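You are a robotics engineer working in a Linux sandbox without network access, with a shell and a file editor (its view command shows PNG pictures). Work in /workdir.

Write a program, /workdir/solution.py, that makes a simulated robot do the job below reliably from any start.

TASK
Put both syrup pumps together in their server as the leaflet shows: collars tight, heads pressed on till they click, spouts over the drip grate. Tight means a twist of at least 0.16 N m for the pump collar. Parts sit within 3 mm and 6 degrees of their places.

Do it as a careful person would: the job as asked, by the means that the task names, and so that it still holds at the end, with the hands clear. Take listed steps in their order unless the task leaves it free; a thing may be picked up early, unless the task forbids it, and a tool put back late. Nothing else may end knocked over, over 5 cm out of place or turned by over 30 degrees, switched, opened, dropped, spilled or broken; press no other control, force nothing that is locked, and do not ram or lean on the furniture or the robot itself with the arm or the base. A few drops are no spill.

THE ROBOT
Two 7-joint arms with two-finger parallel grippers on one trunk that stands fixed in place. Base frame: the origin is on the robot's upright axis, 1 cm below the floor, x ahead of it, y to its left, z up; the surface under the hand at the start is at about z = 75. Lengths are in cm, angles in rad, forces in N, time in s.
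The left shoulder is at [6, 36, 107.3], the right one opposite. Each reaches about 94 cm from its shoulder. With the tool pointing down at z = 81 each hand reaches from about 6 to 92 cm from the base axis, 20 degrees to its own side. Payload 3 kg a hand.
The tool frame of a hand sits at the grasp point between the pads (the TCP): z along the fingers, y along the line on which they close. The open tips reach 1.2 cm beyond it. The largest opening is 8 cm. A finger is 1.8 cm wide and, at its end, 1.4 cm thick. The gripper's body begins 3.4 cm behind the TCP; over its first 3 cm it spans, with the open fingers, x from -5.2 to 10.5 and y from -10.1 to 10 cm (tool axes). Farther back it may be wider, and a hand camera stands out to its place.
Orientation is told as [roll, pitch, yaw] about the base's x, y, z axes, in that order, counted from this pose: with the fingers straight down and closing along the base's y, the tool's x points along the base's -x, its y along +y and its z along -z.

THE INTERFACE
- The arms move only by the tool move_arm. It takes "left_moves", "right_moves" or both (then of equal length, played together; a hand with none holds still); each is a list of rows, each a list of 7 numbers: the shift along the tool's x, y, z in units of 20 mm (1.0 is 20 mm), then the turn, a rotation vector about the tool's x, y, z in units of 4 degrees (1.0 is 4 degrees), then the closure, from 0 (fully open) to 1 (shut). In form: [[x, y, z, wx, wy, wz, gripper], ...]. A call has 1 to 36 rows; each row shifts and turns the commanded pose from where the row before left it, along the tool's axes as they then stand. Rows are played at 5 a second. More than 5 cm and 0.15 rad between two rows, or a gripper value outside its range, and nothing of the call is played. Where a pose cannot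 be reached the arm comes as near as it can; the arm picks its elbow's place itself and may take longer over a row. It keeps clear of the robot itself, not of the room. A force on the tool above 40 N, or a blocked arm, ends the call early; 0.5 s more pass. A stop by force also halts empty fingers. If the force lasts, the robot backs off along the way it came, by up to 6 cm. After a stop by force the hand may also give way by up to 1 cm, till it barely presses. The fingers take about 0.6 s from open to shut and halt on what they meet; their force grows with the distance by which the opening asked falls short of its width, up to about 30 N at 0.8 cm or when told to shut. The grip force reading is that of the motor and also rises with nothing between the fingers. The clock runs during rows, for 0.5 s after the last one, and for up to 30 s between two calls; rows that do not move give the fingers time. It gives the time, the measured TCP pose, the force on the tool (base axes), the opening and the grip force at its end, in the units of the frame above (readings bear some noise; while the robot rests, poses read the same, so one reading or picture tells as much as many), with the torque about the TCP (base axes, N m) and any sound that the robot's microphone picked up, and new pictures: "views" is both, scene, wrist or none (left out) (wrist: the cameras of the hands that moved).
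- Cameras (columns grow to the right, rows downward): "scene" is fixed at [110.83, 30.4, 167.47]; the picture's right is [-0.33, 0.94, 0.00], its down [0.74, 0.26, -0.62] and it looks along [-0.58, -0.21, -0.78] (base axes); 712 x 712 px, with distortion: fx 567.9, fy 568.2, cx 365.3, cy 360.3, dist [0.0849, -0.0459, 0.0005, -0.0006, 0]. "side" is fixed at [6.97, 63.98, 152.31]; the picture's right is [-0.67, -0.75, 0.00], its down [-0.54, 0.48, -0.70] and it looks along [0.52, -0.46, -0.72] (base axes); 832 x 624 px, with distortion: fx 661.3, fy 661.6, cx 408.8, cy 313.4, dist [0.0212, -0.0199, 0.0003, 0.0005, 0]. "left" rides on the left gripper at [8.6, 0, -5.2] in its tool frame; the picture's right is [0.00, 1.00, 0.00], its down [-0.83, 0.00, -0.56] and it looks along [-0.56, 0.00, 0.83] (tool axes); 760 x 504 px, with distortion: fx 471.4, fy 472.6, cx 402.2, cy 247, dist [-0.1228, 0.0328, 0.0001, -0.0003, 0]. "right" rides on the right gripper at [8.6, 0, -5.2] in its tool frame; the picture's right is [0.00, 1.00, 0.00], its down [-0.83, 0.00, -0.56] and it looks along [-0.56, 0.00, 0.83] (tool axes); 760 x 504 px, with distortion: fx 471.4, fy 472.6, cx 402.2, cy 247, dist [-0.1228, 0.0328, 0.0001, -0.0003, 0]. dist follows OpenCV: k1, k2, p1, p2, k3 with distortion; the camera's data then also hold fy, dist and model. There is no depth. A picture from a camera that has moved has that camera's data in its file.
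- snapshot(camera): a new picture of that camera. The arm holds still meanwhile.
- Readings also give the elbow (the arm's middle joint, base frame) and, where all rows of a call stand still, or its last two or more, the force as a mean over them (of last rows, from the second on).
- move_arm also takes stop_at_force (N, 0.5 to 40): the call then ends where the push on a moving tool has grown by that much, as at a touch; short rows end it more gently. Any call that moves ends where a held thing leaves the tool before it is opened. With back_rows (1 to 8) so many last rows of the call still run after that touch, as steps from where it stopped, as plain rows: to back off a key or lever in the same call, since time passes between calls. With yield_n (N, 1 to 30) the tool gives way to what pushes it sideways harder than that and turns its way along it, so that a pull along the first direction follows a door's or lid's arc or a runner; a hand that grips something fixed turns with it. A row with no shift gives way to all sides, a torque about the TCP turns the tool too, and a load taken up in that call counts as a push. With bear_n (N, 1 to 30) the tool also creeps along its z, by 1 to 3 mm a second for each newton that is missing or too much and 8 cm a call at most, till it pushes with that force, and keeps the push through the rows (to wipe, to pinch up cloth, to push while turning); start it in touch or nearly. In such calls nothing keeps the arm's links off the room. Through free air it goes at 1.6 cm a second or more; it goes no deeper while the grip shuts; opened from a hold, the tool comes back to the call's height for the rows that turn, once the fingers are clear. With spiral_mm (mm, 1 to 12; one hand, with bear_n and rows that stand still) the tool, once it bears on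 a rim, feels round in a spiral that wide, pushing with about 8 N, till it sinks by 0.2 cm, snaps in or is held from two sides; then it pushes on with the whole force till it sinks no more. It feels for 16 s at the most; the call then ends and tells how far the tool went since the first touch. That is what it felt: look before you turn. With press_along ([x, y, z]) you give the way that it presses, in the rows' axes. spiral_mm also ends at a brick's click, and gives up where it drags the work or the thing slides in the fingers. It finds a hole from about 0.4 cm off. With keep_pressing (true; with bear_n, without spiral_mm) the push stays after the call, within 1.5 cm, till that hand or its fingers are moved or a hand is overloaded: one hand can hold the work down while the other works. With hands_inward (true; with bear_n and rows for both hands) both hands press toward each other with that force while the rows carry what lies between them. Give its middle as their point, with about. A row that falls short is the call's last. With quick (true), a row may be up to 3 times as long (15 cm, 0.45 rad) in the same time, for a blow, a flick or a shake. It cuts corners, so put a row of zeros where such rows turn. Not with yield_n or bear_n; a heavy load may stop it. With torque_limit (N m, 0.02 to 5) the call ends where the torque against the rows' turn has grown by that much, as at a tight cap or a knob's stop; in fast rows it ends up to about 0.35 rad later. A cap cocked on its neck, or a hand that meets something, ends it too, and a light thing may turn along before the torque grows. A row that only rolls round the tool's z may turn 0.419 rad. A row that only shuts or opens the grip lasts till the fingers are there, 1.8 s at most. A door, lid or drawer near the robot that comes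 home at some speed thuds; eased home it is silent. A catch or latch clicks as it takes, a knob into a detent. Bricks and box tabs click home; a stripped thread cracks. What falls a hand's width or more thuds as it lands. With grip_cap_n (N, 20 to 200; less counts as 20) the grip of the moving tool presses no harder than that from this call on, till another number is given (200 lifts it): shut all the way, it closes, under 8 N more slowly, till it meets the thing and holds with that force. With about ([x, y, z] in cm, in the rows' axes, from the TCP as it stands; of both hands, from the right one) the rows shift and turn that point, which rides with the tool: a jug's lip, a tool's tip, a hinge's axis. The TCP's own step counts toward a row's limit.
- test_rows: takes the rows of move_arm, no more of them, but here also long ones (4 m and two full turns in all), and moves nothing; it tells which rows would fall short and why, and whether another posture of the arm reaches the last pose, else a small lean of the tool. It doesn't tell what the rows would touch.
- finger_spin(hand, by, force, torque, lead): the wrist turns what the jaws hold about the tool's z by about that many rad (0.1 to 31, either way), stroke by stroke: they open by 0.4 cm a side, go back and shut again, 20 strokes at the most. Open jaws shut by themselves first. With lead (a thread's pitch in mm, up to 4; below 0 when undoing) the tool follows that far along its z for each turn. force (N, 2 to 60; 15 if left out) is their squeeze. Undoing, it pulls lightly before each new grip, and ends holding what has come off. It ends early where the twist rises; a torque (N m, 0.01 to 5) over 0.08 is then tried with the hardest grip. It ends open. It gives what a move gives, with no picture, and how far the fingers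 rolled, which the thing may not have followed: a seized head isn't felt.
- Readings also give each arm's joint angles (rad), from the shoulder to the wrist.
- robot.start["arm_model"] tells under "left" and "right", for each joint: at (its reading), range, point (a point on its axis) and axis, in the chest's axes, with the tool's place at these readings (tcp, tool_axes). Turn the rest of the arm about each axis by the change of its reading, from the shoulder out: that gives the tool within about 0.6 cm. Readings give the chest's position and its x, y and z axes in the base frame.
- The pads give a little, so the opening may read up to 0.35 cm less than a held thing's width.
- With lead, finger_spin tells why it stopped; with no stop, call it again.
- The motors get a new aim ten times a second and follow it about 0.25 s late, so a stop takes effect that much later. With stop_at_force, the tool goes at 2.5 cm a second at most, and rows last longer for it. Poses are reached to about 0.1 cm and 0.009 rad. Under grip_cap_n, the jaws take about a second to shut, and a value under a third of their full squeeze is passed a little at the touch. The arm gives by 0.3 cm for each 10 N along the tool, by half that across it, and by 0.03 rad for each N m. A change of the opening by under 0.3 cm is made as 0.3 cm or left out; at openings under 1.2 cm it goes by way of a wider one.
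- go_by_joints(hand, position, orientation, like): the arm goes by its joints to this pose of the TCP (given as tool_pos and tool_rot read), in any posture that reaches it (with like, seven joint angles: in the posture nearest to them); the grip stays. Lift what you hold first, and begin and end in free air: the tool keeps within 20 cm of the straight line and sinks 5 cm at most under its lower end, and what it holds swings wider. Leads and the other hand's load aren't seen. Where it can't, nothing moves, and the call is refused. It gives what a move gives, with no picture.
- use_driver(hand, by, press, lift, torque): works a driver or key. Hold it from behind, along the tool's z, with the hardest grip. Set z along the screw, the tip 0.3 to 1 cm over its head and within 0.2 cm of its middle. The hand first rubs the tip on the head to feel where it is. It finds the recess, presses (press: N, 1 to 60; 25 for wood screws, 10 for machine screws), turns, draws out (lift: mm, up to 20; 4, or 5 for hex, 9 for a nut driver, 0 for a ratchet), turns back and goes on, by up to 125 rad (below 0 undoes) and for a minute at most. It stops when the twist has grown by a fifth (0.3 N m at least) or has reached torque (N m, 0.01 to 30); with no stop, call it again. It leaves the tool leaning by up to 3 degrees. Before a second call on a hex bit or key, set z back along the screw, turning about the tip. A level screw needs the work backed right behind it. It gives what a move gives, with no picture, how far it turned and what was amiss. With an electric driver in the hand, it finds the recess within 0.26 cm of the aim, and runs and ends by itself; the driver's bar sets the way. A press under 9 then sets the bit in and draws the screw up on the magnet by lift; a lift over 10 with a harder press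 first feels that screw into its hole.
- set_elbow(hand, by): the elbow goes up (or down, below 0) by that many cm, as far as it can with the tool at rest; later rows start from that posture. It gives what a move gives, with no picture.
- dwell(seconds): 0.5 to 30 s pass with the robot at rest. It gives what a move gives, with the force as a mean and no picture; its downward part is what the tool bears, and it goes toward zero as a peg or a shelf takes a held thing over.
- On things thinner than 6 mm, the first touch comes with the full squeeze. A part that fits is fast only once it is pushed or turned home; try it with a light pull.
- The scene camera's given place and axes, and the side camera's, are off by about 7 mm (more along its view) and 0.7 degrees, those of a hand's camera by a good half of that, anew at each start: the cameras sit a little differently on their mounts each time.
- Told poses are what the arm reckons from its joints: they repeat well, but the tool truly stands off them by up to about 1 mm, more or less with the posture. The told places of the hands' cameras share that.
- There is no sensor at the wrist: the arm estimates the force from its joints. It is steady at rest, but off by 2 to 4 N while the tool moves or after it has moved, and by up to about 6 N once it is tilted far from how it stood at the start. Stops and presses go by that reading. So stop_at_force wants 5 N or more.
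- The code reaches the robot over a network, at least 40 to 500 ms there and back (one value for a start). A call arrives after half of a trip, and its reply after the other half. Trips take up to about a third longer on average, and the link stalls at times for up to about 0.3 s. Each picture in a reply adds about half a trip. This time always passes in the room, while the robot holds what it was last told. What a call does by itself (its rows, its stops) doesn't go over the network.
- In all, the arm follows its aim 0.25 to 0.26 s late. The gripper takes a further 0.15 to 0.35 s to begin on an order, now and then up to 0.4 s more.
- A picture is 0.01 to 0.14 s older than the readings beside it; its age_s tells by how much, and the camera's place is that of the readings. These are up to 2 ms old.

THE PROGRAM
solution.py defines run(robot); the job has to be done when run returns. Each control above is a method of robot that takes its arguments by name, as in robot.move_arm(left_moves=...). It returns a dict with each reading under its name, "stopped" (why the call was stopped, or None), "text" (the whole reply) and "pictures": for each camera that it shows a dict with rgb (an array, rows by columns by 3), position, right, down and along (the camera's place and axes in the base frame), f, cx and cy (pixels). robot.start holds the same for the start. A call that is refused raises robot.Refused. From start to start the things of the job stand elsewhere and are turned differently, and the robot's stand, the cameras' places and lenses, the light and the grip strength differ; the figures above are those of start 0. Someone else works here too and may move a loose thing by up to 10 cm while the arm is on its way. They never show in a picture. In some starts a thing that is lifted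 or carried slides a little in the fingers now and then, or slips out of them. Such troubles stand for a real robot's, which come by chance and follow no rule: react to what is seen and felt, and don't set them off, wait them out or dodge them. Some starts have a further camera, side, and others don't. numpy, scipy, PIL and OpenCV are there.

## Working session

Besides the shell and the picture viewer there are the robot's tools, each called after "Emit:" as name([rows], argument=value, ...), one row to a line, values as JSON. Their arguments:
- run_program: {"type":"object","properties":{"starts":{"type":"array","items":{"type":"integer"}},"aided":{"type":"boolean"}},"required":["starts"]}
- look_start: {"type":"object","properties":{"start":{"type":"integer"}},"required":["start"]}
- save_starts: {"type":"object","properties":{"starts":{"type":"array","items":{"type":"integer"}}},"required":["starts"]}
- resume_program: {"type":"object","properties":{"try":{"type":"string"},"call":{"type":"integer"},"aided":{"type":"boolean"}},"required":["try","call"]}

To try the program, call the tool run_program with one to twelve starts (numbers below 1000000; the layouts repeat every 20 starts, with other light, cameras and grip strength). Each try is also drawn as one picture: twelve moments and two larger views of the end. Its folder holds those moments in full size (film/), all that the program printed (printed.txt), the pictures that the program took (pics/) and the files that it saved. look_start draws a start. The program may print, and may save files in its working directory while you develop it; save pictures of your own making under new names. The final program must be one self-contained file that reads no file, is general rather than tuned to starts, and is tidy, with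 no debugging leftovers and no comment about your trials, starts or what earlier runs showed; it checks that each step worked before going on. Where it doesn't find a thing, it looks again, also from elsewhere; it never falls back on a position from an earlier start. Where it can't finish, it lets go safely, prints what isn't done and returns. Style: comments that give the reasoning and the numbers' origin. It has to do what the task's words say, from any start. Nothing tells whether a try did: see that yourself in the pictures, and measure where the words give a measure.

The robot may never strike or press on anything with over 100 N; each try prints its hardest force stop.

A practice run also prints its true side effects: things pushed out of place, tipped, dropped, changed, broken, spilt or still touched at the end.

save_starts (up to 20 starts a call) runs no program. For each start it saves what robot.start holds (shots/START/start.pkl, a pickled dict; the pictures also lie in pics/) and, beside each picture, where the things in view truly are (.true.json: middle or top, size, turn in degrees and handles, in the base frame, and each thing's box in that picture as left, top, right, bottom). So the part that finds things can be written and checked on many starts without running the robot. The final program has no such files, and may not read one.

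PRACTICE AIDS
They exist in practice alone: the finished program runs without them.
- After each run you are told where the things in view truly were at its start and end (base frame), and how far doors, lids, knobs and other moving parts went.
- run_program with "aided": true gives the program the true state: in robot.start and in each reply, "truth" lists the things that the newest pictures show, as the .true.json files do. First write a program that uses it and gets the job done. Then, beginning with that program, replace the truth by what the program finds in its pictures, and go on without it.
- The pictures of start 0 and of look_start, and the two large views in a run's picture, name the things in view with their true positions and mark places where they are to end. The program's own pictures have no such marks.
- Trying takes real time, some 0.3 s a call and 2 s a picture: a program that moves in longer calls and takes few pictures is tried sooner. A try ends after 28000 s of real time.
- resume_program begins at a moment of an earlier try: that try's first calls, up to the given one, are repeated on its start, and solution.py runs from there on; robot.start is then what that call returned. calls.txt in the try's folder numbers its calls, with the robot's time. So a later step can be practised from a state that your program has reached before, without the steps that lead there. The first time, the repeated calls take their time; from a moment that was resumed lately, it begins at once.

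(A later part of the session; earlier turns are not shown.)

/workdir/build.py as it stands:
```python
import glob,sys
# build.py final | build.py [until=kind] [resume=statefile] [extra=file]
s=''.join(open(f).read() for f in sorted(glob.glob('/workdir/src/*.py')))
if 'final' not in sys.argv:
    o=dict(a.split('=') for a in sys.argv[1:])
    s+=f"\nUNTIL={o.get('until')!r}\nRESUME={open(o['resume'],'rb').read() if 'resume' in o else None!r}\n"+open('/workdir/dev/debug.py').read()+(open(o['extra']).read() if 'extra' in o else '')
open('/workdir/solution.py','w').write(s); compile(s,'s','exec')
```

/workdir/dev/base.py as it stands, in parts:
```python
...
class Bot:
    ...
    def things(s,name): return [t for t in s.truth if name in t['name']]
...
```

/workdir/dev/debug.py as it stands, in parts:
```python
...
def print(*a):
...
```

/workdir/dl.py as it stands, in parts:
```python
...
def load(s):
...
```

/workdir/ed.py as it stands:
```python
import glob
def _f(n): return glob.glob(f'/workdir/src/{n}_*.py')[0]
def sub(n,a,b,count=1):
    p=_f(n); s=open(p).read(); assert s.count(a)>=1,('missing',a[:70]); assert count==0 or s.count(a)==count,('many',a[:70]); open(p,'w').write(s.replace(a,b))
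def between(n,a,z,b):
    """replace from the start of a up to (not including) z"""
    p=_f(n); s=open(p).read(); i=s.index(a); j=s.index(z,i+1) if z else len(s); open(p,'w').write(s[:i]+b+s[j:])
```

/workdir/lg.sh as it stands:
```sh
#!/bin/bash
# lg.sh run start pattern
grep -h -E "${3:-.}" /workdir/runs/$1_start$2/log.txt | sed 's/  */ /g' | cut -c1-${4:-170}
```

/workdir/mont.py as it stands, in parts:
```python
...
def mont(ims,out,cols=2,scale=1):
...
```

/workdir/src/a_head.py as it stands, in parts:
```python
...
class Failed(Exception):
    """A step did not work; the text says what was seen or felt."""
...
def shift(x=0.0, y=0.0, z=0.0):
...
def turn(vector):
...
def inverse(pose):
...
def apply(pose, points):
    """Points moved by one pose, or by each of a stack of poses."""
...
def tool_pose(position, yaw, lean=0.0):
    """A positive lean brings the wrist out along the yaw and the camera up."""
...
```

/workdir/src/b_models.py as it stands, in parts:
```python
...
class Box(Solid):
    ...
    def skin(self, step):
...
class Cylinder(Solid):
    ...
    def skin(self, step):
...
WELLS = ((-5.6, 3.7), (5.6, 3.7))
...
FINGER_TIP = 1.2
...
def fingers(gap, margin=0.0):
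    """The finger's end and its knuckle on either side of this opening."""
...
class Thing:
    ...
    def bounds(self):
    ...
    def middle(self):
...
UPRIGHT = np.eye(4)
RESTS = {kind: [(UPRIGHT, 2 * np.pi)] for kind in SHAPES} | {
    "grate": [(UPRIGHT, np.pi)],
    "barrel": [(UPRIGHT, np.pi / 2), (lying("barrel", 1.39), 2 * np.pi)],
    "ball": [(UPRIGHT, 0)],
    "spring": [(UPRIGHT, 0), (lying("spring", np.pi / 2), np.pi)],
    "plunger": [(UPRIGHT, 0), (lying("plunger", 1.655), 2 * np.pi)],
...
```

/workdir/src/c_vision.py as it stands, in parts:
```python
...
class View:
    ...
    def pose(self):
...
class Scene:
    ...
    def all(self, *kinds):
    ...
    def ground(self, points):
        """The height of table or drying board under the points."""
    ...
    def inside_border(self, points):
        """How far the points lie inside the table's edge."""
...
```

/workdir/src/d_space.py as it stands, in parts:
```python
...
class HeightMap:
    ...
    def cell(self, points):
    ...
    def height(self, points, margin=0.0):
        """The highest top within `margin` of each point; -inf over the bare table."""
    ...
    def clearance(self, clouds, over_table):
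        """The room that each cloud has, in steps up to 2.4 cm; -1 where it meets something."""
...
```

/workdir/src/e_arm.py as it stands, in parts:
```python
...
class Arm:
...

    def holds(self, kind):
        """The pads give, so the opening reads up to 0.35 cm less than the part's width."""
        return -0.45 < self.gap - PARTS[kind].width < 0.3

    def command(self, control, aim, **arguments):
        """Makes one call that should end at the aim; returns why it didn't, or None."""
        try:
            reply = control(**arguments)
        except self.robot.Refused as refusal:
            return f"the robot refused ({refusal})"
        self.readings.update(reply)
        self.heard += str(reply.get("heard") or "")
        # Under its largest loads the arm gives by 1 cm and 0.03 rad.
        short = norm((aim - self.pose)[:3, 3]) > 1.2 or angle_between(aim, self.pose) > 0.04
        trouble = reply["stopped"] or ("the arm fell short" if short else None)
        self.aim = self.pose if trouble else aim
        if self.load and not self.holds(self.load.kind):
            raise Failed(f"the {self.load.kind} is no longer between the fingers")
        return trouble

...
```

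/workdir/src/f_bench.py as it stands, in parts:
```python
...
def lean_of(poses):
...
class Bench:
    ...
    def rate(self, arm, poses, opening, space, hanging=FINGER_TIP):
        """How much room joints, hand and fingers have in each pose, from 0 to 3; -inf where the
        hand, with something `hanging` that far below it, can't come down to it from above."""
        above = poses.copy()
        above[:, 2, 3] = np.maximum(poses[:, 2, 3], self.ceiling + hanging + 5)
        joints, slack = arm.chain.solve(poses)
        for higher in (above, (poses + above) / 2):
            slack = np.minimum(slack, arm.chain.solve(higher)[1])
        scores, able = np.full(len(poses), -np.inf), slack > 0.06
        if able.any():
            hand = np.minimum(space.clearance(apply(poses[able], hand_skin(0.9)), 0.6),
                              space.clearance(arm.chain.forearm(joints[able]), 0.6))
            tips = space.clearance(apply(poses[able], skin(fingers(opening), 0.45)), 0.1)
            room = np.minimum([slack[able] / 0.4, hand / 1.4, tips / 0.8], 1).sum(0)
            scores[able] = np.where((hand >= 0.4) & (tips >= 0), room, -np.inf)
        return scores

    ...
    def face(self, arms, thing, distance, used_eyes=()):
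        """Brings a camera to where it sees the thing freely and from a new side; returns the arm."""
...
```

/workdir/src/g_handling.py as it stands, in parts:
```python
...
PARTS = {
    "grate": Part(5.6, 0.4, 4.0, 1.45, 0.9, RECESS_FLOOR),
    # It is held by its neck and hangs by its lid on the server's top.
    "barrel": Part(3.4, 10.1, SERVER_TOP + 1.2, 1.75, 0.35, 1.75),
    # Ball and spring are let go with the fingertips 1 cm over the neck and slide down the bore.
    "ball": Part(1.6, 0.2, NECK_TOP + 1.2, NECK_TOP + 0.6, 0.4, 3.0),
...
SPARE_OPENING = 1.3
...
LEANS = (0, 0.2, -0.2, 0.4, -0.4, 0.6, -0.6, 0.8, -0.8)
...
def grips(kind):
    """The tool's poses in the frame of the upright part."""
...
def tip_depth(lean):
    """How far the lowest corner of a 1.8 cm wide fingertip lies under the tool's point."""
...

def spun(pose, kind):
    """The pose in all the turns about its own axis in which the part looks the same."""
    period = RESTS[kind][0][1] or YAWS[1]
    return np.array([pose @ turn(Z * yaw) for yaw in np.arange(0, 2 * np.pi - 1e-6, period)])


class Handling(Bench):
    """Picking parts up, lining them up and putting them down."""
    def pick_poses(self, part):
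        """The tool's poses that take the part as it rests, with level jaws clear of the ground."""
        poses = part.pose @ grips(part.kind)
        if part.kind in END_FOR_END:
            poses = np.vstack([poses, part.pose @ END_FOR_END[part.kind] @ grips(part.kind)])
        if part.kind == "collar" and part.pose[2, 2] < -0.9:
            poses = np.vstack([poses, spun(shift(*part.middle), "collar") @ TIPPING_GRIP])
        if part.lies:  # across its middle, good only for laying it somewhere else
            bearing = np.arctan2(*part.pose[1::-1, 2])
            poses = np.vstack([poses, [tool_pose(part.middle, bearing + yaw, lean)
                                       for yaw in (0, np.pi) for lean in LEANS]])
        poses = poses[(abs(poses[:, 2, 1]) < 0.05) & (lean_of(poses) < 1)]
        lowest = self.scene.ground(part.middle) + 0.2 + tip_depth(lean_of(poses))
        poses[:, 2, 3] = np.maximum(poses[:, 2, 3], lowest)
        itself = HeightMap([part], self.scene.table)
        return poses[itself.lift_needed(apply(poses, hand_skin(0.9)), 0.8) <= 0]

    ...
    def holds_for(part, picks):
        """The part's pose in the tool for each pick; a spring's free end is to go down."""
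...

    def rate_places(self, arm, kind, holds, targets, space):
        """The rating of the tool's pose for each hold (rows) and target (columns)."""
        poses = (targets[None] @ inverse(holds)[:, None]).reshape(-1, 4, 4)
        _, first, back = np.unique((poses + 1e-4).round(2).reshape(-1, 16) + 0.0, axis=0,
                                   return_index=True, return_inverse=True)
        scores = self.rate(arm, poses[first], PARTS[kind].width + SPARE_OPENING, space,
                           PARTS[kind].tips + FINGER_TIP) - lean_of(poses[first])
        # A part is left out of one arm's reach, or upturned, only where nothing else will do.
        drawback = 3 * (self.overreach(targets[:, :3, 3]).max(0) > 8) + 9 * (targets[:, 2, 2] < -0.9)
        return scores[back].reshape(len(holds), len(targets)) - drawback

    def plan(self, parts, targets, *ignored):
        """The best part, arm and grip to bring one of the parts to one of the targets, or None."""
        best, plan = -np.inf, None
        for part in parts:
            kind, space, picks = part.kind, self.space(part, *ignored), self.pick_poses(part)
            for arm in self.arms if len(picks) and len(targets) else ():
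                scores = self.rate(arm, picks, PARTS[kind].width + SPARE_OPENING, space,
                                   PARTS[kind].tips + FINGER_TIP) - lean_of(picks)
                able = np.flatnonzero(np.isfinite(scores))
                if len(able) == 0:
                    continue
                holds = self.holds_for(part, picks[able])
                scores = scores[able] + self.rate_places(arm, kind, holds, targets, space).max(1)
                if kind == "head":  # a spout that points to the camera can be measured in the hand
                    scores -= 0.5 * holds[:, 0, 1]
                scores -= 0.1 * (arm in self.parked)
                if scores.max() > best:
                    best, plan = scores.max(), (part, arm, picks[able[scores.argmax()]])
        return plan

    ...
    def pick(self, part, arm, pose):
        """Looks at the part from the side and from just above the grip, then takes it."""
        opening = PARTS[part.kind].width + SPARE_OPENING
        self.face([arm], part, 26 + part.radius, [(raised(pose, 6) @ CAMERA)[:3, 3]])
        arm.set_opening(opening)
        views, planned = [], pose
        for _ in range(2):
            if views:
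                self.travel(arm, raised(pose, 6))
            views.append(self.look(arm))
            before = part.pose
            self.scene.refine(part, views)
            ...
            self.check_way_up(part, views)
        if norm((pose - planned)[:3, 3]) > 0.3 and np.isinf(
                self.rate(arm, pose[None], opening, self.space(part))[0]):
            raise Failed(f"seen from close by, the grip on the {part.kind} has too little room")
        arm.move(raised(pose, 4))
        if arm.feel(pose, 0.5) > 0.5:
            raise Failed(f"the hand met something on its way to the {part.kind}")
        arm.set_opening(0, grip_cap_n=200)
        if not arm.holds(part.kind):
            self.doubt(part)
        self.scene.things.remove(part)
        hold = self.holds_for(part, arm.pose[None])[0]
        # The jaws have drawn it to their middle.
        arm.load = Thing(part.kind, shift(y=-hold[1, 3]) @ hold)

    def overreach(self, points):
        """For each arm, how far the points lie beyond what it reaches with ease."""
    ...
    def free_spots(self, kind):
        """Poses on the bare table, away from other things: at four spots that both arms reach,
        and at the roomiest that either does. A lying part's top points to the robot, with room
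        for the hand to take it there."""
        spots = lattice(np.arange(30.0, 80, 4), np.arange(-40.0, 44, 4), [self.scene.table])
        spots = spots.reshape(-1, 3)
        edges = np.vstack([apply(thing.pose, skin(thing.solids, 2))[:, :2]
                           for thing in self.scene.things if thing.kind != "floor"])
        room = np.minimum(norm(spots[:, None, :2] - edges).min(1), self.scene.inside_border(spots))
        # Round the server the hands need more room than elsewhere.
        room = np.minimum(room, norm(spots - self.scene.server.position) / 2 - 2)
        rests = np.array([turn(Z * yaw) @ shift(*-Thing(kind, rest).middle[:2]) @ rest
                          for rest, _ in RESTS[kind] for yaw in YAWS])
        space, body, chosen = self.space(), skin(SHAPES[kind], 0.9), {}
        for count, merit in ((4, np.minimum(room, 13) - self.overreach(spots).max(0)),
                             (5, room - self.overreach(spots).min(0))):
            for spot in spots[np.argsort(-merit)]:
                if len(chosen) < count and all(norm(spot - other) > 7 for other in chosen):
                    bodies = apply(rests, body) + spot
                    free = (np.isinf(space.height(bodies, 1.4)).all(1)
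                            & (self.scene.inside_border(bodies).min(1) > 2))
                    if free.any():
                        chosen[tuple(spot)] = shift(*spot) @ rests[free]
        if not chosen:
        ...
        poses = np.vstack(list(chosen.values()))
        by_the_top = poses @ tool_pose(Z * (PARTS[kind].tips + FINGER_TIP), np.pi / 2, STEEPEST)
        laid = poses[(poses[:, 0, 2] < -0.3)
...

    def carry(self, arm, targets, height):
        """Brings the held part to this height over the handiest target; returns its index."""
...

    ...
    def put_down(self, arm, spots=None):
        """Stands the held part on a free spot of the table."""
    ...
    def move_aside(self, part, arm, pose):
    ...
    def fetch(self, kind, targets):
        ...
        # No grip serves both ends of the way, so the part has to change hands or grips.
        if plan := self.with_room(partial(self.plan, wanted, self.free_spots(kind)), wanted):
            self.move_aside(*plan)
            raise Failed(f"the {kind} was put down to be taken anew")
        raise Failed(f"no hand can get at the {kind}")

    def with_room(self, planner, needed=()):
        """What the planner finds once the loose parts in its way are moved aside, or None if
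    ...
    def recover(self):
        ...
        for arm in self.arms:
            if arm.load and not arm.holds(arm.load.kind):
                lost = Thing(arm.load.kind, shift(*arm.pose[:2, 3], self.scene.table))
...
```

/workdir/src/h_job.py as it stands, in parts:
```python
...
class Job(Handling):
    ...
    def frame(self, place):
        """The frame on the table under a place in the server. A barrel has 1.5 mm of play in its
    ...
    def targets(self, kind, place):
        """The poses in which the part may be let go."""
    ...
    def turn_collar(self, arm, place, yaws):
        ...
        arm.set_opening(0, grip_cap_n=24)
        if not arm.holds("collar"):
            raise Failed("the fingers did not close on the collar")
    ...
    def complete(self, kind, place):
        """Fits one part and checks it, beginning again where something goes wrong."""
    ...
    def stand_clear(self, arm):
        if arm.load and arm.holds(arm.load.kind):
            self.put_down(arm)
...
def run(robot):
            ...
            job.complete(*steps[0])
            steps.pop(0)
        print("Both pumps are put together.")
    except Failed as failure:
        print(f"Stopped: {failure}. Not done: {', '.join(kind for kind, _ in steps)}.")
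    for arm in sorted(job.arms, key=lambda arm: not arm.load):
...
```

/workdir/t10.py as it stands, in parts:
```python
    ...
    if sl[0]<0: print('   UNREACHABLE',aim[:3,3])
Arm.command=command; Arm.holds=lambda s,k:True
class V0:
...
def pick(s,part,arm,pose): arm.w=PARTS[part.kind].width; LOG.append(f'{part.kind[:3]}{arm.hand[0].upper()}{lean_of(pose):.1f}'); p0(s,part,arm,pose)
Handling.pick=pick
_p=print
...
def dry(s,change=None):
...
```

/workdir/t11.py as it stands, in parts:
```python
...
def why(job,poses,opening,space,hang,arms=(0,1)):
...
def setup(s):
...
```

```bash
cd /workdir && ./lg.sh 030 7 | grep -v ===== | grep -v ' \. ' | grep -v put_down | head -70 | cut -c1-130
```

```text
[2 p1] table 73.94836024562566
[2 p1] pick collar left [56.85 23.95 76.16] lean 1.0 
[11 p3] wayup 0.54 0.81 [ 0.01 0.05 -0.14] a0.0 t0/180 pretend
[14 p3] picked collar [-0.14 0.02 0.05] a0.0 t0/180 37.0
[33 p7] laid [-0.1 -0.3 -0.15] a0.0 t90/90
[33 p7] pick collar right [36.89 20. 76.25] lean 0.2 lies
[45 p9] wayup 0.5 0.34 [-0.03 -0.05 -0.15] a0.0 t90/90 pretend
[48 p9] picked collar [-0.06 0.05 0.14] a0.0 t90/90 37.3
[56 p10] pick collar right [ 39.1 -12. 76.25] lean 0.6 lies
[65 p12] wayup 0.46 0.37 [-0.07 0.06 -0.15] a0.0 t90/90 pretend
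[68 p12] picked collar [ 0.03 -0.06 0.16] a0.0 t90/90 37.0
[77 p13] pick collar left [72.11 -0.91 76.16] lean 0.0 
[90 p15] wayup 0.52 0.66 [-0.12 -0.11 -0.14] a0.0 t0/180 pretend
[93 p15] picked collar [-0.12 0.11 0.14] a0.0 t0/180 37.1
[101 p16] pick collar left [ 38. -20. 76.16] lean 1.0 
[110 p18] wayup 0.49 0.82 [-0.03 -0.03 -0.14] a0.0 t0/180 pretend
[113 p18] picked collar [-0.13 0.03 0.07] a0.0 t0/180 37.1
[133 p22] laid [-0.5 0.3 -0.15] a0.0 t90/90
[152 p28] found [ 0.01 -0. -0.14] a0.0 t180/180 [-0. -0. -1.]
[152 p28] found [ 0.03 0.05 -0.15] a0.0 t90/90 [0.49 0.87 0. ]
[152 p28] pick collar left [ 34. -33.21 76.25] lean 0.4 lies
[160 p30] wayup 0.35 0.28 [ 0.03 0.09 -0.15] a0.0 t90/90 
[163 p30] picked collar [ 0.15 -0.02 0.1 ] a0.0 t90/90 36.8
[168 p31] server [-0.13 0.03 0.06] a0.1 t0/0 [-0.13 -0.01 0.07] a-0.3 t0/0 0.74
[168 p31] load collar None [ 0.07 -0.04 -0.01] a0.0 t0/0 -> [ 0.01 0.05 -0.09] a0.0 t0/0
[171 p32] server [-0.13 0.05 0.07] a0.1 t0/0 [-0.13 0. 0.08] a-0.3 t0/0 0.78
[171 p32] load collar None [ 0.04 0.05 -0.07] a0.0 t0/0 -> [ 0.03 0.05 -0.07] a0.0 t0/0
[181 p34] server [0.05 0.02 0.14] a0.2 t0/0 [0.01 0. 0.15] a-0.2 t0/0 0.8
[181 p34] inspect collar [0. 0. 0.93] [-0. -0. -1.57] [ 0.03 0.02 -0.02] a0.0 t0/0 [12.65 14.85]
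[181 p34] pick collar left [38.01 12. 76.16] lean 1.0 
[189 p36] wayup 0.79 0.74 [ 0.01 0.02 -0.14] a0.0 t180/180 
[192 p36] picked collar [-0.1 -0. 0.1] a0.0 t180/180 37.0
[197 p37] load collar None [0.02 0. 0.14] a0.0 t90/90 -> [-0.04 0.04 0.19] a0.0 t90/90
[201 p37] ! collar: the collar was put down to be taken anew
[201 p37] pick collar left [ 38.78 -19.22 76.25] lean 0.0 lies
[210 p39] wayup 0.54 0.43 [-0.06 -0.03 -0.15] a0.0 t90/90 
[213 p39] picked collar [-0.07 -0.02 0.15] a0.0 t90/90 36.9
[218 p40] load collar None [-0.08 -0.06 0.12] a0.0 t90/90 -> [ 0.09 0.02 -0.06] a0.0 t90/90
[222 p40] ! collar: the collar was put down to be taken anew
[222 p40] pick collar left [ 34.78 -31.22 76.25] lean 0.0 lies
[231 p42] wayup 0.4 0.31 [-0.04 -0.02 -0.15] a0.0 t90/90 
[234 p42] picked collar [-0.05 -0.02 0.15] a0.0 t90/90 37.3
[239 p43] load collar None [0. 0.03 0.06] a0.0 t90/90 -> [-0.01 0.13 0.01] a0.0 t90/90
[242 p43] ! collar: the collar was put down to be taken anew
[242 p43] pick collar left [ 38.78 -19.22 76.25] lean 0.0 lies
[251 p45] wayup 0.52 0.38 [-0.07 -0.09 -0.15] a0.0 t90/90 
[254 p45] picked collar [-0.12 0.02 0.15] a0.0 t90/90 37.4
[259 p46] load collar None [-0.12 -0.06 0.1 ] a0.0 t90/90 -> [ 0.06 0.01 -0.02] a0.0 t90/90
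[263 p46] ! collar: the collar was put down to be taken anew
[263 p46] pick collar left [ 34.78 -31.22 76.25] lean 0.0 lies
[272 p48] wayup 0.44 0.34 [-0.04 -0.02 -0.15] a0.0 t90/90 
[275 p48] picked collar [-0.05 -0.02 0.15] a0.0 t90/90 36.7
[280 p49] load collar None [-0.11 -0.05 0.13] a0.0 t90/90 -> [-0.09 0.06 0.07] a0.0 t90/90
[284 p49] ! collar: the collar was put down to be taken anew
[284 p49] pick collar left [ 38.78 -19.22 76.25] lean 0.0 lies
[293 p51] wayup 0.53 0.41 [-0.03 -0.11 -0.15] a0.0 t90/90 
[296 p51] picked collar [-0.1 0.06 0.15] a0.0 t90/90 36.7
[301 p52] load collar None [-0.05 -0.06 0.05] a0.0 t90/90 -> [ 0.11 0.03 -0.11] a0.0 t90/90
[304 p52] ! collar: the collar was put down to be taken anew
[304 p52] pick collar left [ 34.78 -31.22 76.25] lean 0.0 lies
[309 p53] ! collar: the collar is not seen where it was
[319 p56] pick collar left [ 32.48 -29. 76.25] lean 0.0 lies
[328 p58] wayup 0.4 0.32 [-0.03 -0.03 -0.15] a0.0 t90/90 
[331 p58] picked collar [-0.04 0. 0.15] a0.0 t90/90 36.9
[336 p59] load collar None [-0.04 -0.04 0.04] a0.0 t90/90 -> [-0.06 -0. -0.03] a0.0 t90/90
[339 p59] ! collar: the collar was put down to be taken anew
[339 p59] ! Stopped: the collar could not be fitted. Not done: collar, head, head.
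```

```bash
cd /workdir && cat > e.py <<'E'
from ed import *
sub('g','''        and at the roomiest that either does. A lying part's top points to the robot, with room
        for the hand to take it there."""''','''        and at the two roomiest that either does."""''')
sub('g','(5, room - self','(6, room - self')
between('g','        by_the_top = poses @','    def carry(','''        # A lying part may roll a few cm when it is let go.
        laid = poses[(abs(poses[:, 2, 2]) < 0.9) & (self.scene.inside_border(poses[:, :3, 3]) > 11)]
        return np.vstack([poses[abs(poses[:, 2, 2]) > 0.9], laid, laid @ turn(Z * np.pi)])

    def stepping_stones(self, kind, spots, targets):
        """The spots from which the part can go on to one of the targets. Standing, it offers
        every grip; lying, it has to be taken by its top."""
        space, good = self.space(), spots[:, 2, 2] > 0.9
        picks = spots[:, None] @ grips(kind)
        index, grip = np.nonzero(is_level(picks) & ~good[:, None])
        for arm in self.arms if len(index) else ():
            scores = (self.rate_grips(arm, kind, picks[index, grip], space)
                      + self.rate_places(arm, kind, inverse(grips(kind)[grip]), targets, space))
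            good[index[np.isfinite(scores)]] = True
        return spots[good]

''')
sub('g','''def spun(pose, kind):''','''def is_level(poses):
    """Whether the jaws close level and the hand comes from above, as it has to near the table."""
    return (abs(poses[..., 2, 1]) < 0.05) & (lean_of(poses) < 1)


def spun(pose, kind):''')
sub('g','poses[(abs(poses[:, 2, 1]) < 0.05) & (lean_of(poses) < 1)]','poses[is_level(poses)]')
between('g','    def rate_places(','    def plan(','''    def rate_grips(self, arm, kind, poses, space):
        part = PARTS[kind]
        return (self.rate(arm, poses, part.width + SPARE_OPENING, space, part.tips + FINGER_TIP)
                - lean_of(poses))

    def rate_places(self, arm, kind, holds, targets, space):
        """The rating of the tool's pose for each hold (rows) and target (columns)."""
        poses = (targets[None] @ inverse(holds)[:, None]).reshape(-1, 4, 4)
        _, first, back = np.unique((poses + 1e-4).round(2).reshape(-1, 16) + 0.0, axis=0,
                                   return_index=True, return_inverse=True)
        scores = self.rate_grips(arm, kind, poses[first], space)[back]
        # A part is left out of one arm's reach, or upturned, only where nothing else will do.
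        remote, upturned = self.overreach(targets[:, :3, 3]).max(0) > 8, targets[:, 2, 2] < -0.9
        return scores.reshape(len(holds), len(targets)) - 3 * remote - 9 * upturned

''')
sub('g','''                scores = self.rate(arm, picks, PARTS[kind].width + SPARE_OPENING, space,
                                   PARTS[kind].tips + FINGER_TIP) - lean_of(picks)
''','''                scores = self.rate_grips(arm, kind, picks, space)
''')
sub('g','''            scores = (self.rate_grips(arm, kind, picks[index, grip], space)
                      + self.rate_places(arm, kind, inverse(grips(kind)[grip]), targets, space))
''','''            onward = self.rate_places(arm, kind, inverse(grips(kind)[grip]), targets, space).max(1)
            scores = onward + self.rate_grips(arm, kind, self.off_ground(picks[index, grip]), space)
''')
sub('g','''        poses = poses[is_level(poses)]
        lowest = self.scene.ground(part.middle) + 0.2 + tip_depth(lean_of(poses))
        poses[:, 2, 3] = np.maximum(poses[:, 2, 3], lowest)
''','''        poses = off_ground(poses[is_level(poses)], self.scene.ground(part.middle))
''')
sub('g','''def spun(pose, kind):''','''def off_ground(poses, ground):
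    """The tool's poses, raised where the fingertips would come within 2 mm of the ground."""
    poses = poses.copy()
    poses[..., 2, 3] = np.maximum(poses[..., 2, 3], ground + 0.2 + tip_depth(lean_of(poses)))
    return poses


def spun(pose, kind):''')
sub('g','self.off_ground(picks[index, grip])','picks[index, grip]')
sub('g','picks = spots[:, None] @ grips(kind)','picks = off_ground(spots[:, None] @ grips(kind), self.scene.table)')
sub('g','''        if plan := self.with_room(partial(self.plan, wanted, self.free_spots(kind)), wanted):
            self.move_aside(*plan)
            raise Failed(f"the {kind} was put down to be taken anew")
''','''        free = self.free_spots(kind)
        for spots in (self.stepping_stones(kind, free, targets), free):
            if plan := self.with_room(partial(self.plan, wanted, spots), wanted):
                self.pick(*plan)
                self.put_down(plan[1], spots)
                raise Failed(f"the {kind} was put down to be taken anew")
''')
E
python3 e.py; grep -n "move_aside" -A3 src/g_handling.py
```

```text
265:    def move_aside(self, part, arm, pose):
266-        spots = self.free_spots(part.kind)  # while its present spot still counts as taken
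267-        self.pick(part, arm, pose)
268-        self.put_down(arm, spots)
--
304:                self.move_aside(*plan)
305-        return planner()
306-
307-    def seek(self, thing):
```

```bash
cd /workdir && cat > e.py <<'E'
from ed import *
sub('g','''        free = self.free_spots(kind)
        for spots in (self.stepping_stones(kind, free, targets), free):
            if plan := self.with_room(partial(self.plan, wanted, spots), wanted):
                self.pick(*plan)
                self.put_down(plan[1], spots)
''','''        for onward in (targets, None):
            planner = partial(self.plan, wanted, self.stepping_stones(kind, onward))
            if plan := self.with_room(planner, wanted):
                self.move_aside(*plan, onward)
''')
sub('g','''    def move_aside(self, part, arm, pose):
        spots = self.free_spots(part.kind)  # while its present spot still counts as taken
''','''    def move_aside(self, part, arm, pose, onward=None):
        spots = self.stepping_stones(part.kind, onward)  # while its own spot still counts as taken
''')
sub('g','''    def stepping_stones(self, kind, spots, targets):
        """The spots from which the part can go on to one of the targets. Standing, it offers
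        every grip; lying, it has to be taken by its top."""
''','''    def stepping_stones(self, kind, targets):
        """The free spots from which the part can go on to one of the targets, if any are given.
        Standing, it offers every grip; lying, it has to be taken by its top."""
        spots = self.free_spots(kind)
        if targets is None:
            return spots
''')
E
python3 e.py; cat > t22.py <<'E'
from t11 import *
# dropped collars and springs at random places near where they were taken
for s in map(int,sys.argv[1:]):
    rng=np.random.default_rng(s); done=set()
    def drop(self,part,arm,pose):
        pick(self,part,arm,pose); n=(part.kind,len([p for p in self.scene.all(part.kind) if p.fitted]))
        if part.kind in('collar','spring') and n not in done:
            done.add(n); sp=self.space()
            for _ in range(999):
                p=part.position+np.r_[rng.normal(0,4,2),0]; p[2]=self.scene.ground(p); R=RESTS[part.kind]; t=Thing(part.kind,shift(*p)@turn(Z*rng.uniform(0,6.3))@R[-1 if n[1] else 1][0]); B=apply(t.pose,skin(t.solids,.5))
                if sp.height(B).max()<=p[2]+.05 and self.scene.inside_border(B).min()>0: break
            self.scene.things.append(t); arm.load=None; LOG.append('DROP'); raise Failed('drop')
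    Handling.pick=drop; Handling.check_way_up=lambda *a:0
    lib.print=lambda *a,**k:print(*a) if 'Stopped' in a[0] else 0
    dry(s)
E
cat par.sh; timeout 570 ./par.sh t22.py 2>&1 | sed 's/gra.*bal.....//' | cut -c1-330
```

```text
#!/bin/bash
export OMP_NUM_THREADS=1 OPENBLAS_NUM_THREADS=1
python3 $1 0 1 2 3 4 5 6 7 8 9 > /tmp/a.txt 2>&1 &
python3 $1 10 11 12 13 14 15 16 17 18 19 > /tmp/b.txt 2>&1; wait; cat /tmp/a.txt /tmp/b.txt
0 sprL0.0 DROP sprL0.0 sprR0.8 DROP sprR0.8 pluR0.0 pluR0.0 colR0.0 DROP colL0.2 [l11] colL0.4 DROP colR1.0 colL0.4 [l16] heaR0.0 heaL0.2 412 calls 38 s
Stopped: the spring could not be fitted. Not done: spring, plunger, plunger, collar, collar, head, head.
1 sprL0.0 DROP sprL0.0 sprL0.2 DROP 172 calls 32 s
Stopped: the spring could not be fitted. Not done: spring, spring, plunger, plunger, collar, collar, head, head.
2 sprL0.0 DROP 171 calls 36 s
3 sprR0.0 DROP sprR0.0 sprR0.6 DROP sprR0.4 pluR0.0 pluR0.2 colR0.0 DROP colL0.0 [l10] heaR0.0 colL0.4 DROP colL1.0 colL0.8 [r13] heaR0.0 heaR0.2 413 calls 39 s
4 sprL0.0 DROP sprL0.6 sprL0.8 DROP sprL0.4 pluL0.0 pluR0.0 colL0.0 DROP colL0.2 [l16] colL0.4 DROP colL1.0 colR0.8 [l17] heaL0.2 heaL0.2 402 calls 37 s
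5 sprR0.0 DROP sprR0.2 sprR0.8 DROP sprR0.8 pluR0.2 pluR0.0 pluR0.9 colL0.0 DROP colL0.2 [r15] colL0.8 DROP colL1.0 colR0.8 [r17] heaR0.0 heaR0.2 408 calls 38 s
Stopped: the spring could not be fitted. Not done: spring, plunger, plunger, collar, collar, head, head.
6 pluL0.0 sprR0.0 DROP sprL0.0 sprL0.8 DROP 200 calls 43 s
7 sprL0.0 DROP sprL0.8 sprR0.4 DROP sprR0.8 pluR0.0 pluL0.0 colL0.0 DROP colL0.0 [l14] colR0.8 DROP colL1.0 colL0.8 [l16] heaR0.0 heaR0.2 405 calls 34 s
8 sprR0.0 DROP sprR0.0 sprR0.8 DROP sprR0.4 pluL0.0 pluR0.2 colR0.0 DROP colR0.0 [r17] colL0.4 DROP colL1.0 colR0.4 [r15] heaR0.0 heaL0.2 412 calls 37 s
Stopped: the spring could not be fitted. Not done: spring, plunger, plunger, collar, collar, head, head.
9 sprL0.0 DROP sprL0.0 sprL0.4 DROP 184 calls 30 s
10 sprL0.0 DROP sprR0.2 sprR0.4 DROP sprR0.8 pluR0.0 pluL0.0 colR0.0 DROP colR0.4 [l17] colL0.2 DROP colL1.0 colR0.4 [l18] heaR0.0 heaL0.4 439 calls 55 s
11 sprL0.0 DROP sprL0.4 pluL0.0 sprL0.4 DROP pluL0.0 sprL0.4 pluL0.0 pluL0.2 colL0.0 DROP colL0.8 [l8] colL0.0 DROP colL0.9 colL0.8 [l7] heaL0.2 heaL0.4 404 calls 70 s
12 sprL0.0 DROP sprR0.0 sprL0.8 DROP sprL0.8 pluL0.0 pluR0.0 colL0.0 DROP colL0.2 [l16] colL0.8 DROP colL1.0 colL0.4 [l17] heaR0.0 heaL0.2 414 calls 37 s
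13 sprL0.0 DROP sprL0.0 sprL0.6 DROP sprL0.8 pluL0.0 pluR0.0 colL0.0 [l14] colR0.4 DROP colL1.0 colL0.8 [l17] heaR0.6 heaL0.6 408 calls 46 s
Stopped: the spring could not be fitted. Not done: spring, plunger, plunger, collar, collar, head, head.
14 sprR0.0 DROP sprL0.0 169 calls 31 s
15 sprR0.4 DROP sprR0.4 pluL0.0 sprR0.8 DROP sprL0.8 pluL0.0 pluL0.0 colL0.0 DROP colL0.2 [l14] colR0.8 DROP colL1.0 colL0.8 [l17] heaR0.0 heaL0.2 421 calls 47 s
16 sprR0.2 DROP sprR0.2 sprR0.8 DROP sprR0.4 pluL0.0 pluR0.2 colR0.0 DROP colR0.4 [r14] heaR0.0 colR0.4 DROP colR0.9 colL0.4 [r13] heaR0.0 heaL0.0 407 calls 41 s
17 sprL0.0 DROP sprR0.4 sprR0.8 DROP sprL0.4 pluR0.0 pluL0.4 pluR0.9 colR0.0 DROP colR0.0 [l15] colR0.4 DROP colR1.0 colL0.4 [r13] heaR0.0 heaL0.2 425 calls 40 s
18 sprL0.0 DROP sprL0.0 sprL0.8 DROP sprL0.8 pluR0.0 pluR0.0 colR0.0 DROP colR0.0 [r13] colL0.8 DROP colL1.0 colL0.8 [l16] heaL0.0 heaL0.2 411 calls 93 s
19 sprL0.0 DROP sprR0.0 sprL0.8 DROP sprL0.8 pluL0.0 pluL0.2 colL0.0 DROP colL0.2 [l17] colL0.4 DROP colL0.9 colL0.8 [r18] heaR0.0 heaR0.2 396 calls 34 s
```

```bash
cd /workdir && cat > t25.py <<'E'
from t11 import *
f0=Handling.fetch
class Stop(Exception): pass
def fetch(self,kind,T):
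    if kind=='plunger': raise Stop
    try: return f0(self,kind,T)
    except Failed as e:
        if 'no hand' in str(e): pickle.dump(([(t.kind,t.pose,None,t.fitted) for t in self.scene.things],T),open(f'data/stuck{s}.pkl','wb')); raise Stop
        raise
Handling.fetch=fetch
d0=dry
def dry(s):
    try: d0(s)
    except Stop: pass
exec(open('t22.py').read().split('\n',1)[1])
E
(python3 t25.py 1 2 6 & python3 t25.py 9 14; wait); cat > t26.py <<'E'
from t11 import *
ims=[]
for s in (1,2,6,9,14):
    job,sc=setup(s); th,T=pickle.load(open(f'data/stuck{s}.pkl','rb')); sc.things=[Thing(*t) for t in th]
    for p in sc.all('spring'):
        if p.fitted: continue
        sp=job.space(); i,j=sp.cell(p.middle); im=np.clip((sp.tops[i-70:i+70,j-70:j+70][::-1,::-1]-sc.table),0,12)**.5*73; ims.append(cv2.resize(cv2.applyColorMap(im.astype(np.uint8),cv2.COLORMAP_TURBO),None,fx=2,fy=2))
        P=job.pick_poses(p); print(s,p.middle,p.lies,job.plan([p],job.free_spots('spring')) is not None); why(job,P,3.54,job.space(*[t for t in sc.all(*PARTS) if not t.fitted]),3.9,[0] if p.middle[1]>0 else [1])
mont(ims,'v/a.png',3,1)
E
python3 t26.py | cut -c1-100 | grep -v -E "above|left|right"
```

```text
1 [62.45 -8.25 75.46] True False
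 slack x7x8x888854547586882405x6x8x 
 hand  xxxxxxxxxxxxxxxxxxxxxxxxxxxx 
 fore  xxxx8999999999949x999999949x 
 tips  0000444448884884844848888444
2 [ 37.23 -15.77  75.  ] True False
 slack 59586xxxxxx2x5x6x8xxx2x5x5x5 
 hand  xxxxxxxx99999894xxx999949x9x 
 fore  99999xx999999999999999999999 
 tips  2222499999999998988999999888
2 [ 35.34 -12.27  75.  ] True False
 slack xxxxx59596xx3x5x5x5x3x5x6x8x 
 hand  xxx99xxxx2999989x9x99999xxxx 
 fore  xx99999999999999999999999999 
 tips  9999944448999999998999999989
6 [65.55  0.2  74.47] True False
 slack xxxxx6x4x26745303x4xxxxxxxxx 
 hand  xxxxxxxxxxxxxxxxxxxxxxxxxxxx 
 fore  9999922888999989898999898989 
 tips  0022488999888888948888889884
9 [51.92 -7.18 75.07] True False
 slack xxxx1262720x1x2x2x2350809x8x 
 hand  xxx99xxxxx89x9x9x9x999994xxx 
 fore  9999999999999999999999999999 
 tips  xxxxxxxxxxxxxxxxxxxxxxxxxxxx
14 [73.7  -5.18 75.73] True False
 slack xxxxx7766565615x5x6x1x4x5x6x 
 hand  xxxxxxxxxxxxxxxxxxxxxxxxxxxx 
 fore  999999999999999x999999999x99 
 tips  xxxx088888424242404442424240
```

View /workdir/v/a.png

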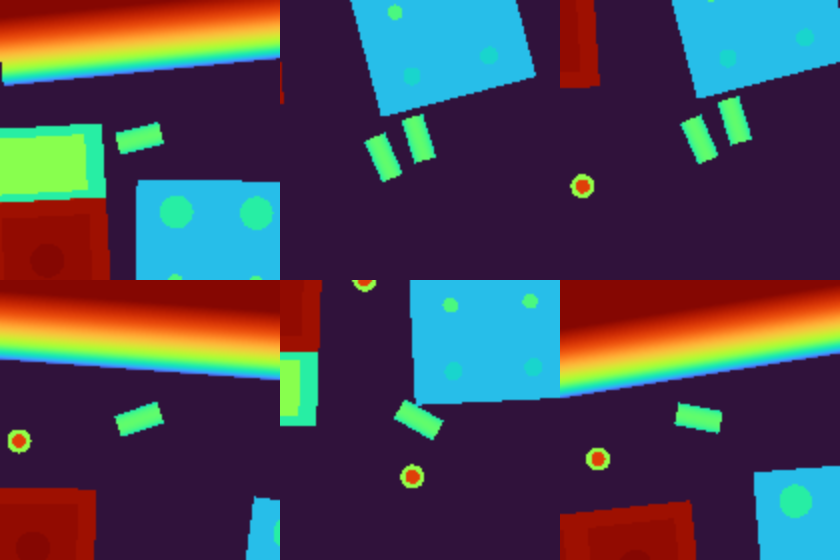

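```bash
cd /workdir && cat > e.py <<'E'
from ed import *
sub('g','''        if part.lies:  # across its middle, good only for laying it somewhere else
            bearing = np.arctan2(*part.pose[1::-1, 2])
            poses = np.vstack([poses, [tool_pose(part.middle, bearing + yaw, lean)
                                       for yaw in (0, np.pi) for lean in LEANS]])
''','''        if part.lies:
            # Good only for laying it somewhere else: across its middle, and a spring also
            # across an end or by its two ends.
            axis = part.pose[:3, 2]
            ways = [(0, 0)] + [(1.2, 0), (-1.2, 0), (0, np.pi / 2)] * (part.kind == "spring")
            poses = np.vstack([poses, [
                tool_pose(part.middle + axis * along, np.arctan2(*axis[1::-1]) + yaw + back, lean)
                for (along, yaw), back, lean in itertools.product(ways, (0, np.pi), LEANS)]])
''')
between('g','    def rate_grips(','        # A part is left out','''    def rate_grips(self, arm, kind, poses, holds, space):
        opening, hanging = width_of(kind, holds) + SPARE_OPENING, PARTS[kind].tips + FINGER_TIP
        return self.rate(arm, poses, opening, space, hanging) - lean_of(poses)

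    def rate_places(self, arm, kind, holds, targets, space):
        """The rating of the tool's pose for each hold (rows) and target (columns)."""
        poses = (targets[None] @ inverse(holds)[:, None]).reshape(-1, 4, 4)
        _, first, back = np.unique((poses + 1e-4).round(2).reshape(-1, 16) + 0.0, axis=0,
                                   return_index=True, return_inverse=True)
        scores = self.rate_grips(arm, kind, poses[first], holds[first // len(targets)], space)[back]
''')
sub('g','''            for arm in self.arms if len(picks) and len(targets) else ():
                scores = self.rate_grips(arm, kind, picks, space)
''','''            for arm in self.arms if len(picks) and len(targets) else ():
                scores = self.rate_grips(arm, kind, picks, self.holds_for(part, picks), space)
''')
sub('g','''        for arm in self.arms if len(index) else ():
            onward = self.rate_places(arm, kind, inverse(grips(kind)[grip]), targets, space).max(1)
            scores = onward + self.rate_grips(arm, kind, picks[index, grip], space)
''','''        holds = inverse(grips(kind)[grip])
        for arm in self.arms if len(index) else ():
            scores = (self.rate_grips(arm, kind, picks[index, grip], holds, space)
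                      + self.rate_places(arm, kind, holds, targets, space).max(1))
''')
sub('g','''        opening = PARTS[part.kind].width + SPARE_OPENING
        self.face(''','''        width = float(width_of(part.kind, inverse(pose) @ part.pose))
        opening = width + SPARE_OPENING
        self.face(''')
sub('g','if not arm.holds(part.kind):','if not arm.spans(width):')
sub('g','if arm.load and not arm.holds(arm.load.kind):','if arm.has_lost_load:')
sub('g','''def is_level(poses):''','''def width_of(kind, holds):
    """The width between the pads, for poses of the part in the tool's frame."""
    length = Thing(kind, UPRIGHT).bounds[1, 2]
    return np.where(abs(holds[..., 1, 2]) > 0.7, length, PARTS[kind].width)


def is_level(poses):''')
sub('e','''    def holds(self, kind):
        """The pads give, so the opening reads up to 0.35 cm less than the part's width."""
        return -0.45 < self.gap - PARTS[kind].width < 0.3
''','''    def spans(self, width):
        """The pads give, so the opening reads up to 0.35 cm less than a held part's width."""
        return -0.45 < self.gap - width < 0.3

    @property
    def has_lost_load(self):
        return self.load and not self.spans(width_of(self.load.kind, self.load.pose))
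''')
sub('e','if self.load and not self.holds(self.load.kind):','if self.has_lost_load:')
sub('h','if not arm.holds("collar"):','if not arm.spans(PARTS["collar"].width):')
sub('h','if arm.load and arm.holds(arm.load.kind):','if arm.load and not arm.has_lost_load:')
sub('f','''            tips = space.clearance(apply(poses[able], skin(fingers(opening), 0.45)), 0.1)
''','''            openings, index = np.unique(opening * np.ones(len(poses)), return_inverse=True)
            skins = np.array([skin(fingers(gap), 0.45) for gap in openings])
            tips = space.clearance(apply(poses[able], skins[index[able]]), 0.1)
''')
E
python3 e.py; sed -i 's/Arm.holds=/Arm.spans=/' t10.py; sed -i 's/^Handling.pick=pick/Handling.pick=pick; Handling.check_way_up=lambda *a:0/' t10.py; python3 t26.py | cut -c1-100 | grep -v -E "above|left|right|fore"
```

```text
1 [62.45 -8.25 75.46] True False
 slack x7x8x888854547586882405x6x8x4647586824x5x6xx454758783405x7x8416x6x6xx4818x6xxx 
 hand  xxxxxxxxxxxxxxxxxxxxxxxxxxxxxxxxxxxxxxxxxxxxxxxxxxxxxxxxxxxxxxxxxxxxx89x8xxxxx 
 tips  0000444448884884844848888444848484448848444488888884888888842222200xx2222200xx
2 [ 37.23 -15.77  75.  ] True False
 slack 59586xxxxxx2x5x6x8xxx2x5x5x503x5x7x80x3x5x55x2x4x6xxxx2x4x5xx21435464x1x3x4x4x 
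 hand  xxxxxxxx99999894xxx999949x9x999894xx999909xx999998xx999989x9999988xxx999999x8x 
 tips  222249999999999898899999988844442444444244449999999999999999xxxxxxxxxxxxxxxxxx
2 [ 35.34 -12.27  75.  ] True True
 slack xxxxx59596xx3x5x5x5x3x5x6x8xxx2x5x5xx2x5x6xx0x3x5x5503x5x7x8x1x3x4x4xx21435464 
 hand  xxx99xxxx2999989x9x99999xxxx999989x9999994xx999949xx99949xxx9999x9x8x999x8xxxx 
 tips  999994444899999999899999998999999999999999998888888888888888884848444848484844
6 [65.55  0.2  74.47] True True
 slack xxxxx6x4x26745303x4xxxxxxxxx67443x3xxxxxxxxx67362234xxxxxxxx6746331xx64736435x 
 hand  xxxxxxxxxxxxxxxxxxxxxxxxxxxxxxxxxxxxxxxxxxxxxxxxxxxxxxxxxxxx84xxxxxxxxxxxxxxxx 
 tips  002248899988888894888888988444848484484848448898989989898989999999989999999998
9 [51.92 -7.18 75.07] True True
 slack xxxx1262720x1x2x2x2350809x8x0x1x2x2x250819xx0x1x2x22361809x73427x9x9x324374969 
 hand  xxx99xxxxx89x9x9x9x999994xxx998949x9999999xxx8x9x9xx999990xx999998xxx999948x8x 
 tips  xxxxxxxxxxxxxxxxxxxxxxxxxxxxxxxxxxxxxxxxxxxxxxxxxxxxxxxxxxxx884844444848484444
14 [73.7  -5.18 75.73] True False
 slack xxxxx7766565615x5x6x1x4x5x6x646x5x5xx0x3x5xx75625x56x1x4x5x66543x3x3x645x3x3xx 
 hand  xxxxxxxxxxxxxxxxxxxxxxxxxxxxxxxxxxxxxxxxxxxxxxxxxxxxxxxxxxxxx0x0xxxxxxxxxxxxxx 
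 tips  xxxx0888884242424044424242400020404x0204040x8484848888484848999999898999998989
```

```bash
cd /workdir && cat > e.py <<'E'
from ed import *
sub('h','''            steps.pop(0)
''','''            steps.pop(0)
        job.complete("head", WELLS[0])  # looks at it again, since the hand has worked beside it
''')
sub('h','''Not done: {', '.join(kind for kind, _ in steps)}.")''','''Not done: {left}.")''')
sub('h','''        print(f"Stopped:''','''        left = ", ".join(kind for kind, _ in steps) or "the last check of the heads"
        print(f"Stopped:''')
E
python3 e.py; python3 build.py; (python3 t10.py 2 17 & python3 t10.py 5 11; wait) 2>&1 | cut -c1-200
```

```text
grate: the grate was put down to be taken anew
Both pumps are put together.
2 graR0.2 graL0.2 barL0.0 barL0.0 balL0.0 balR0.0 sprL0.0 sprL0.4 pluR0.0 pluR0.0 colL0.0 [l18] colR0.0 [l14] heaR0.2 heaL0.4 375 calls 29 s
plunger: the plunger was put down to be taken anew
Both pumps are put together.
5 graR0.4 barL0.0 barL0.0 balL0.0 balL0.0 sprR0.0 sprR0.2 pluR0.2 pluR0.0 pluR0.9 colL0.0 [r15] colL0.2 [r17] heaR0.0 heaR0.2 370 calls 30 s
plunger: the plunger was put down to be taken anew
Both pumps are put together.
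17 graL0.4 barL0.0 barL0.0 balL0.0 balL0.0 sprL0.0 sprR0.4 pluR0.0 pluL0.4 pluR0.9 colR0.0 [l15] colR0.0 [l15] heaR0.0 heaL0.2 373 calls 30 s
Both pumps are put together.
11 graL0.4 barL0.0 barL0.2 balL0.0 balL0.2 sprL0.0 pluL0.0 sprL0.4 pluL0.0 pluL0.2 colL0.0 [l8] colL0.8 [l7] heaL0.2 heaL0.4 348 calls 37 s
```

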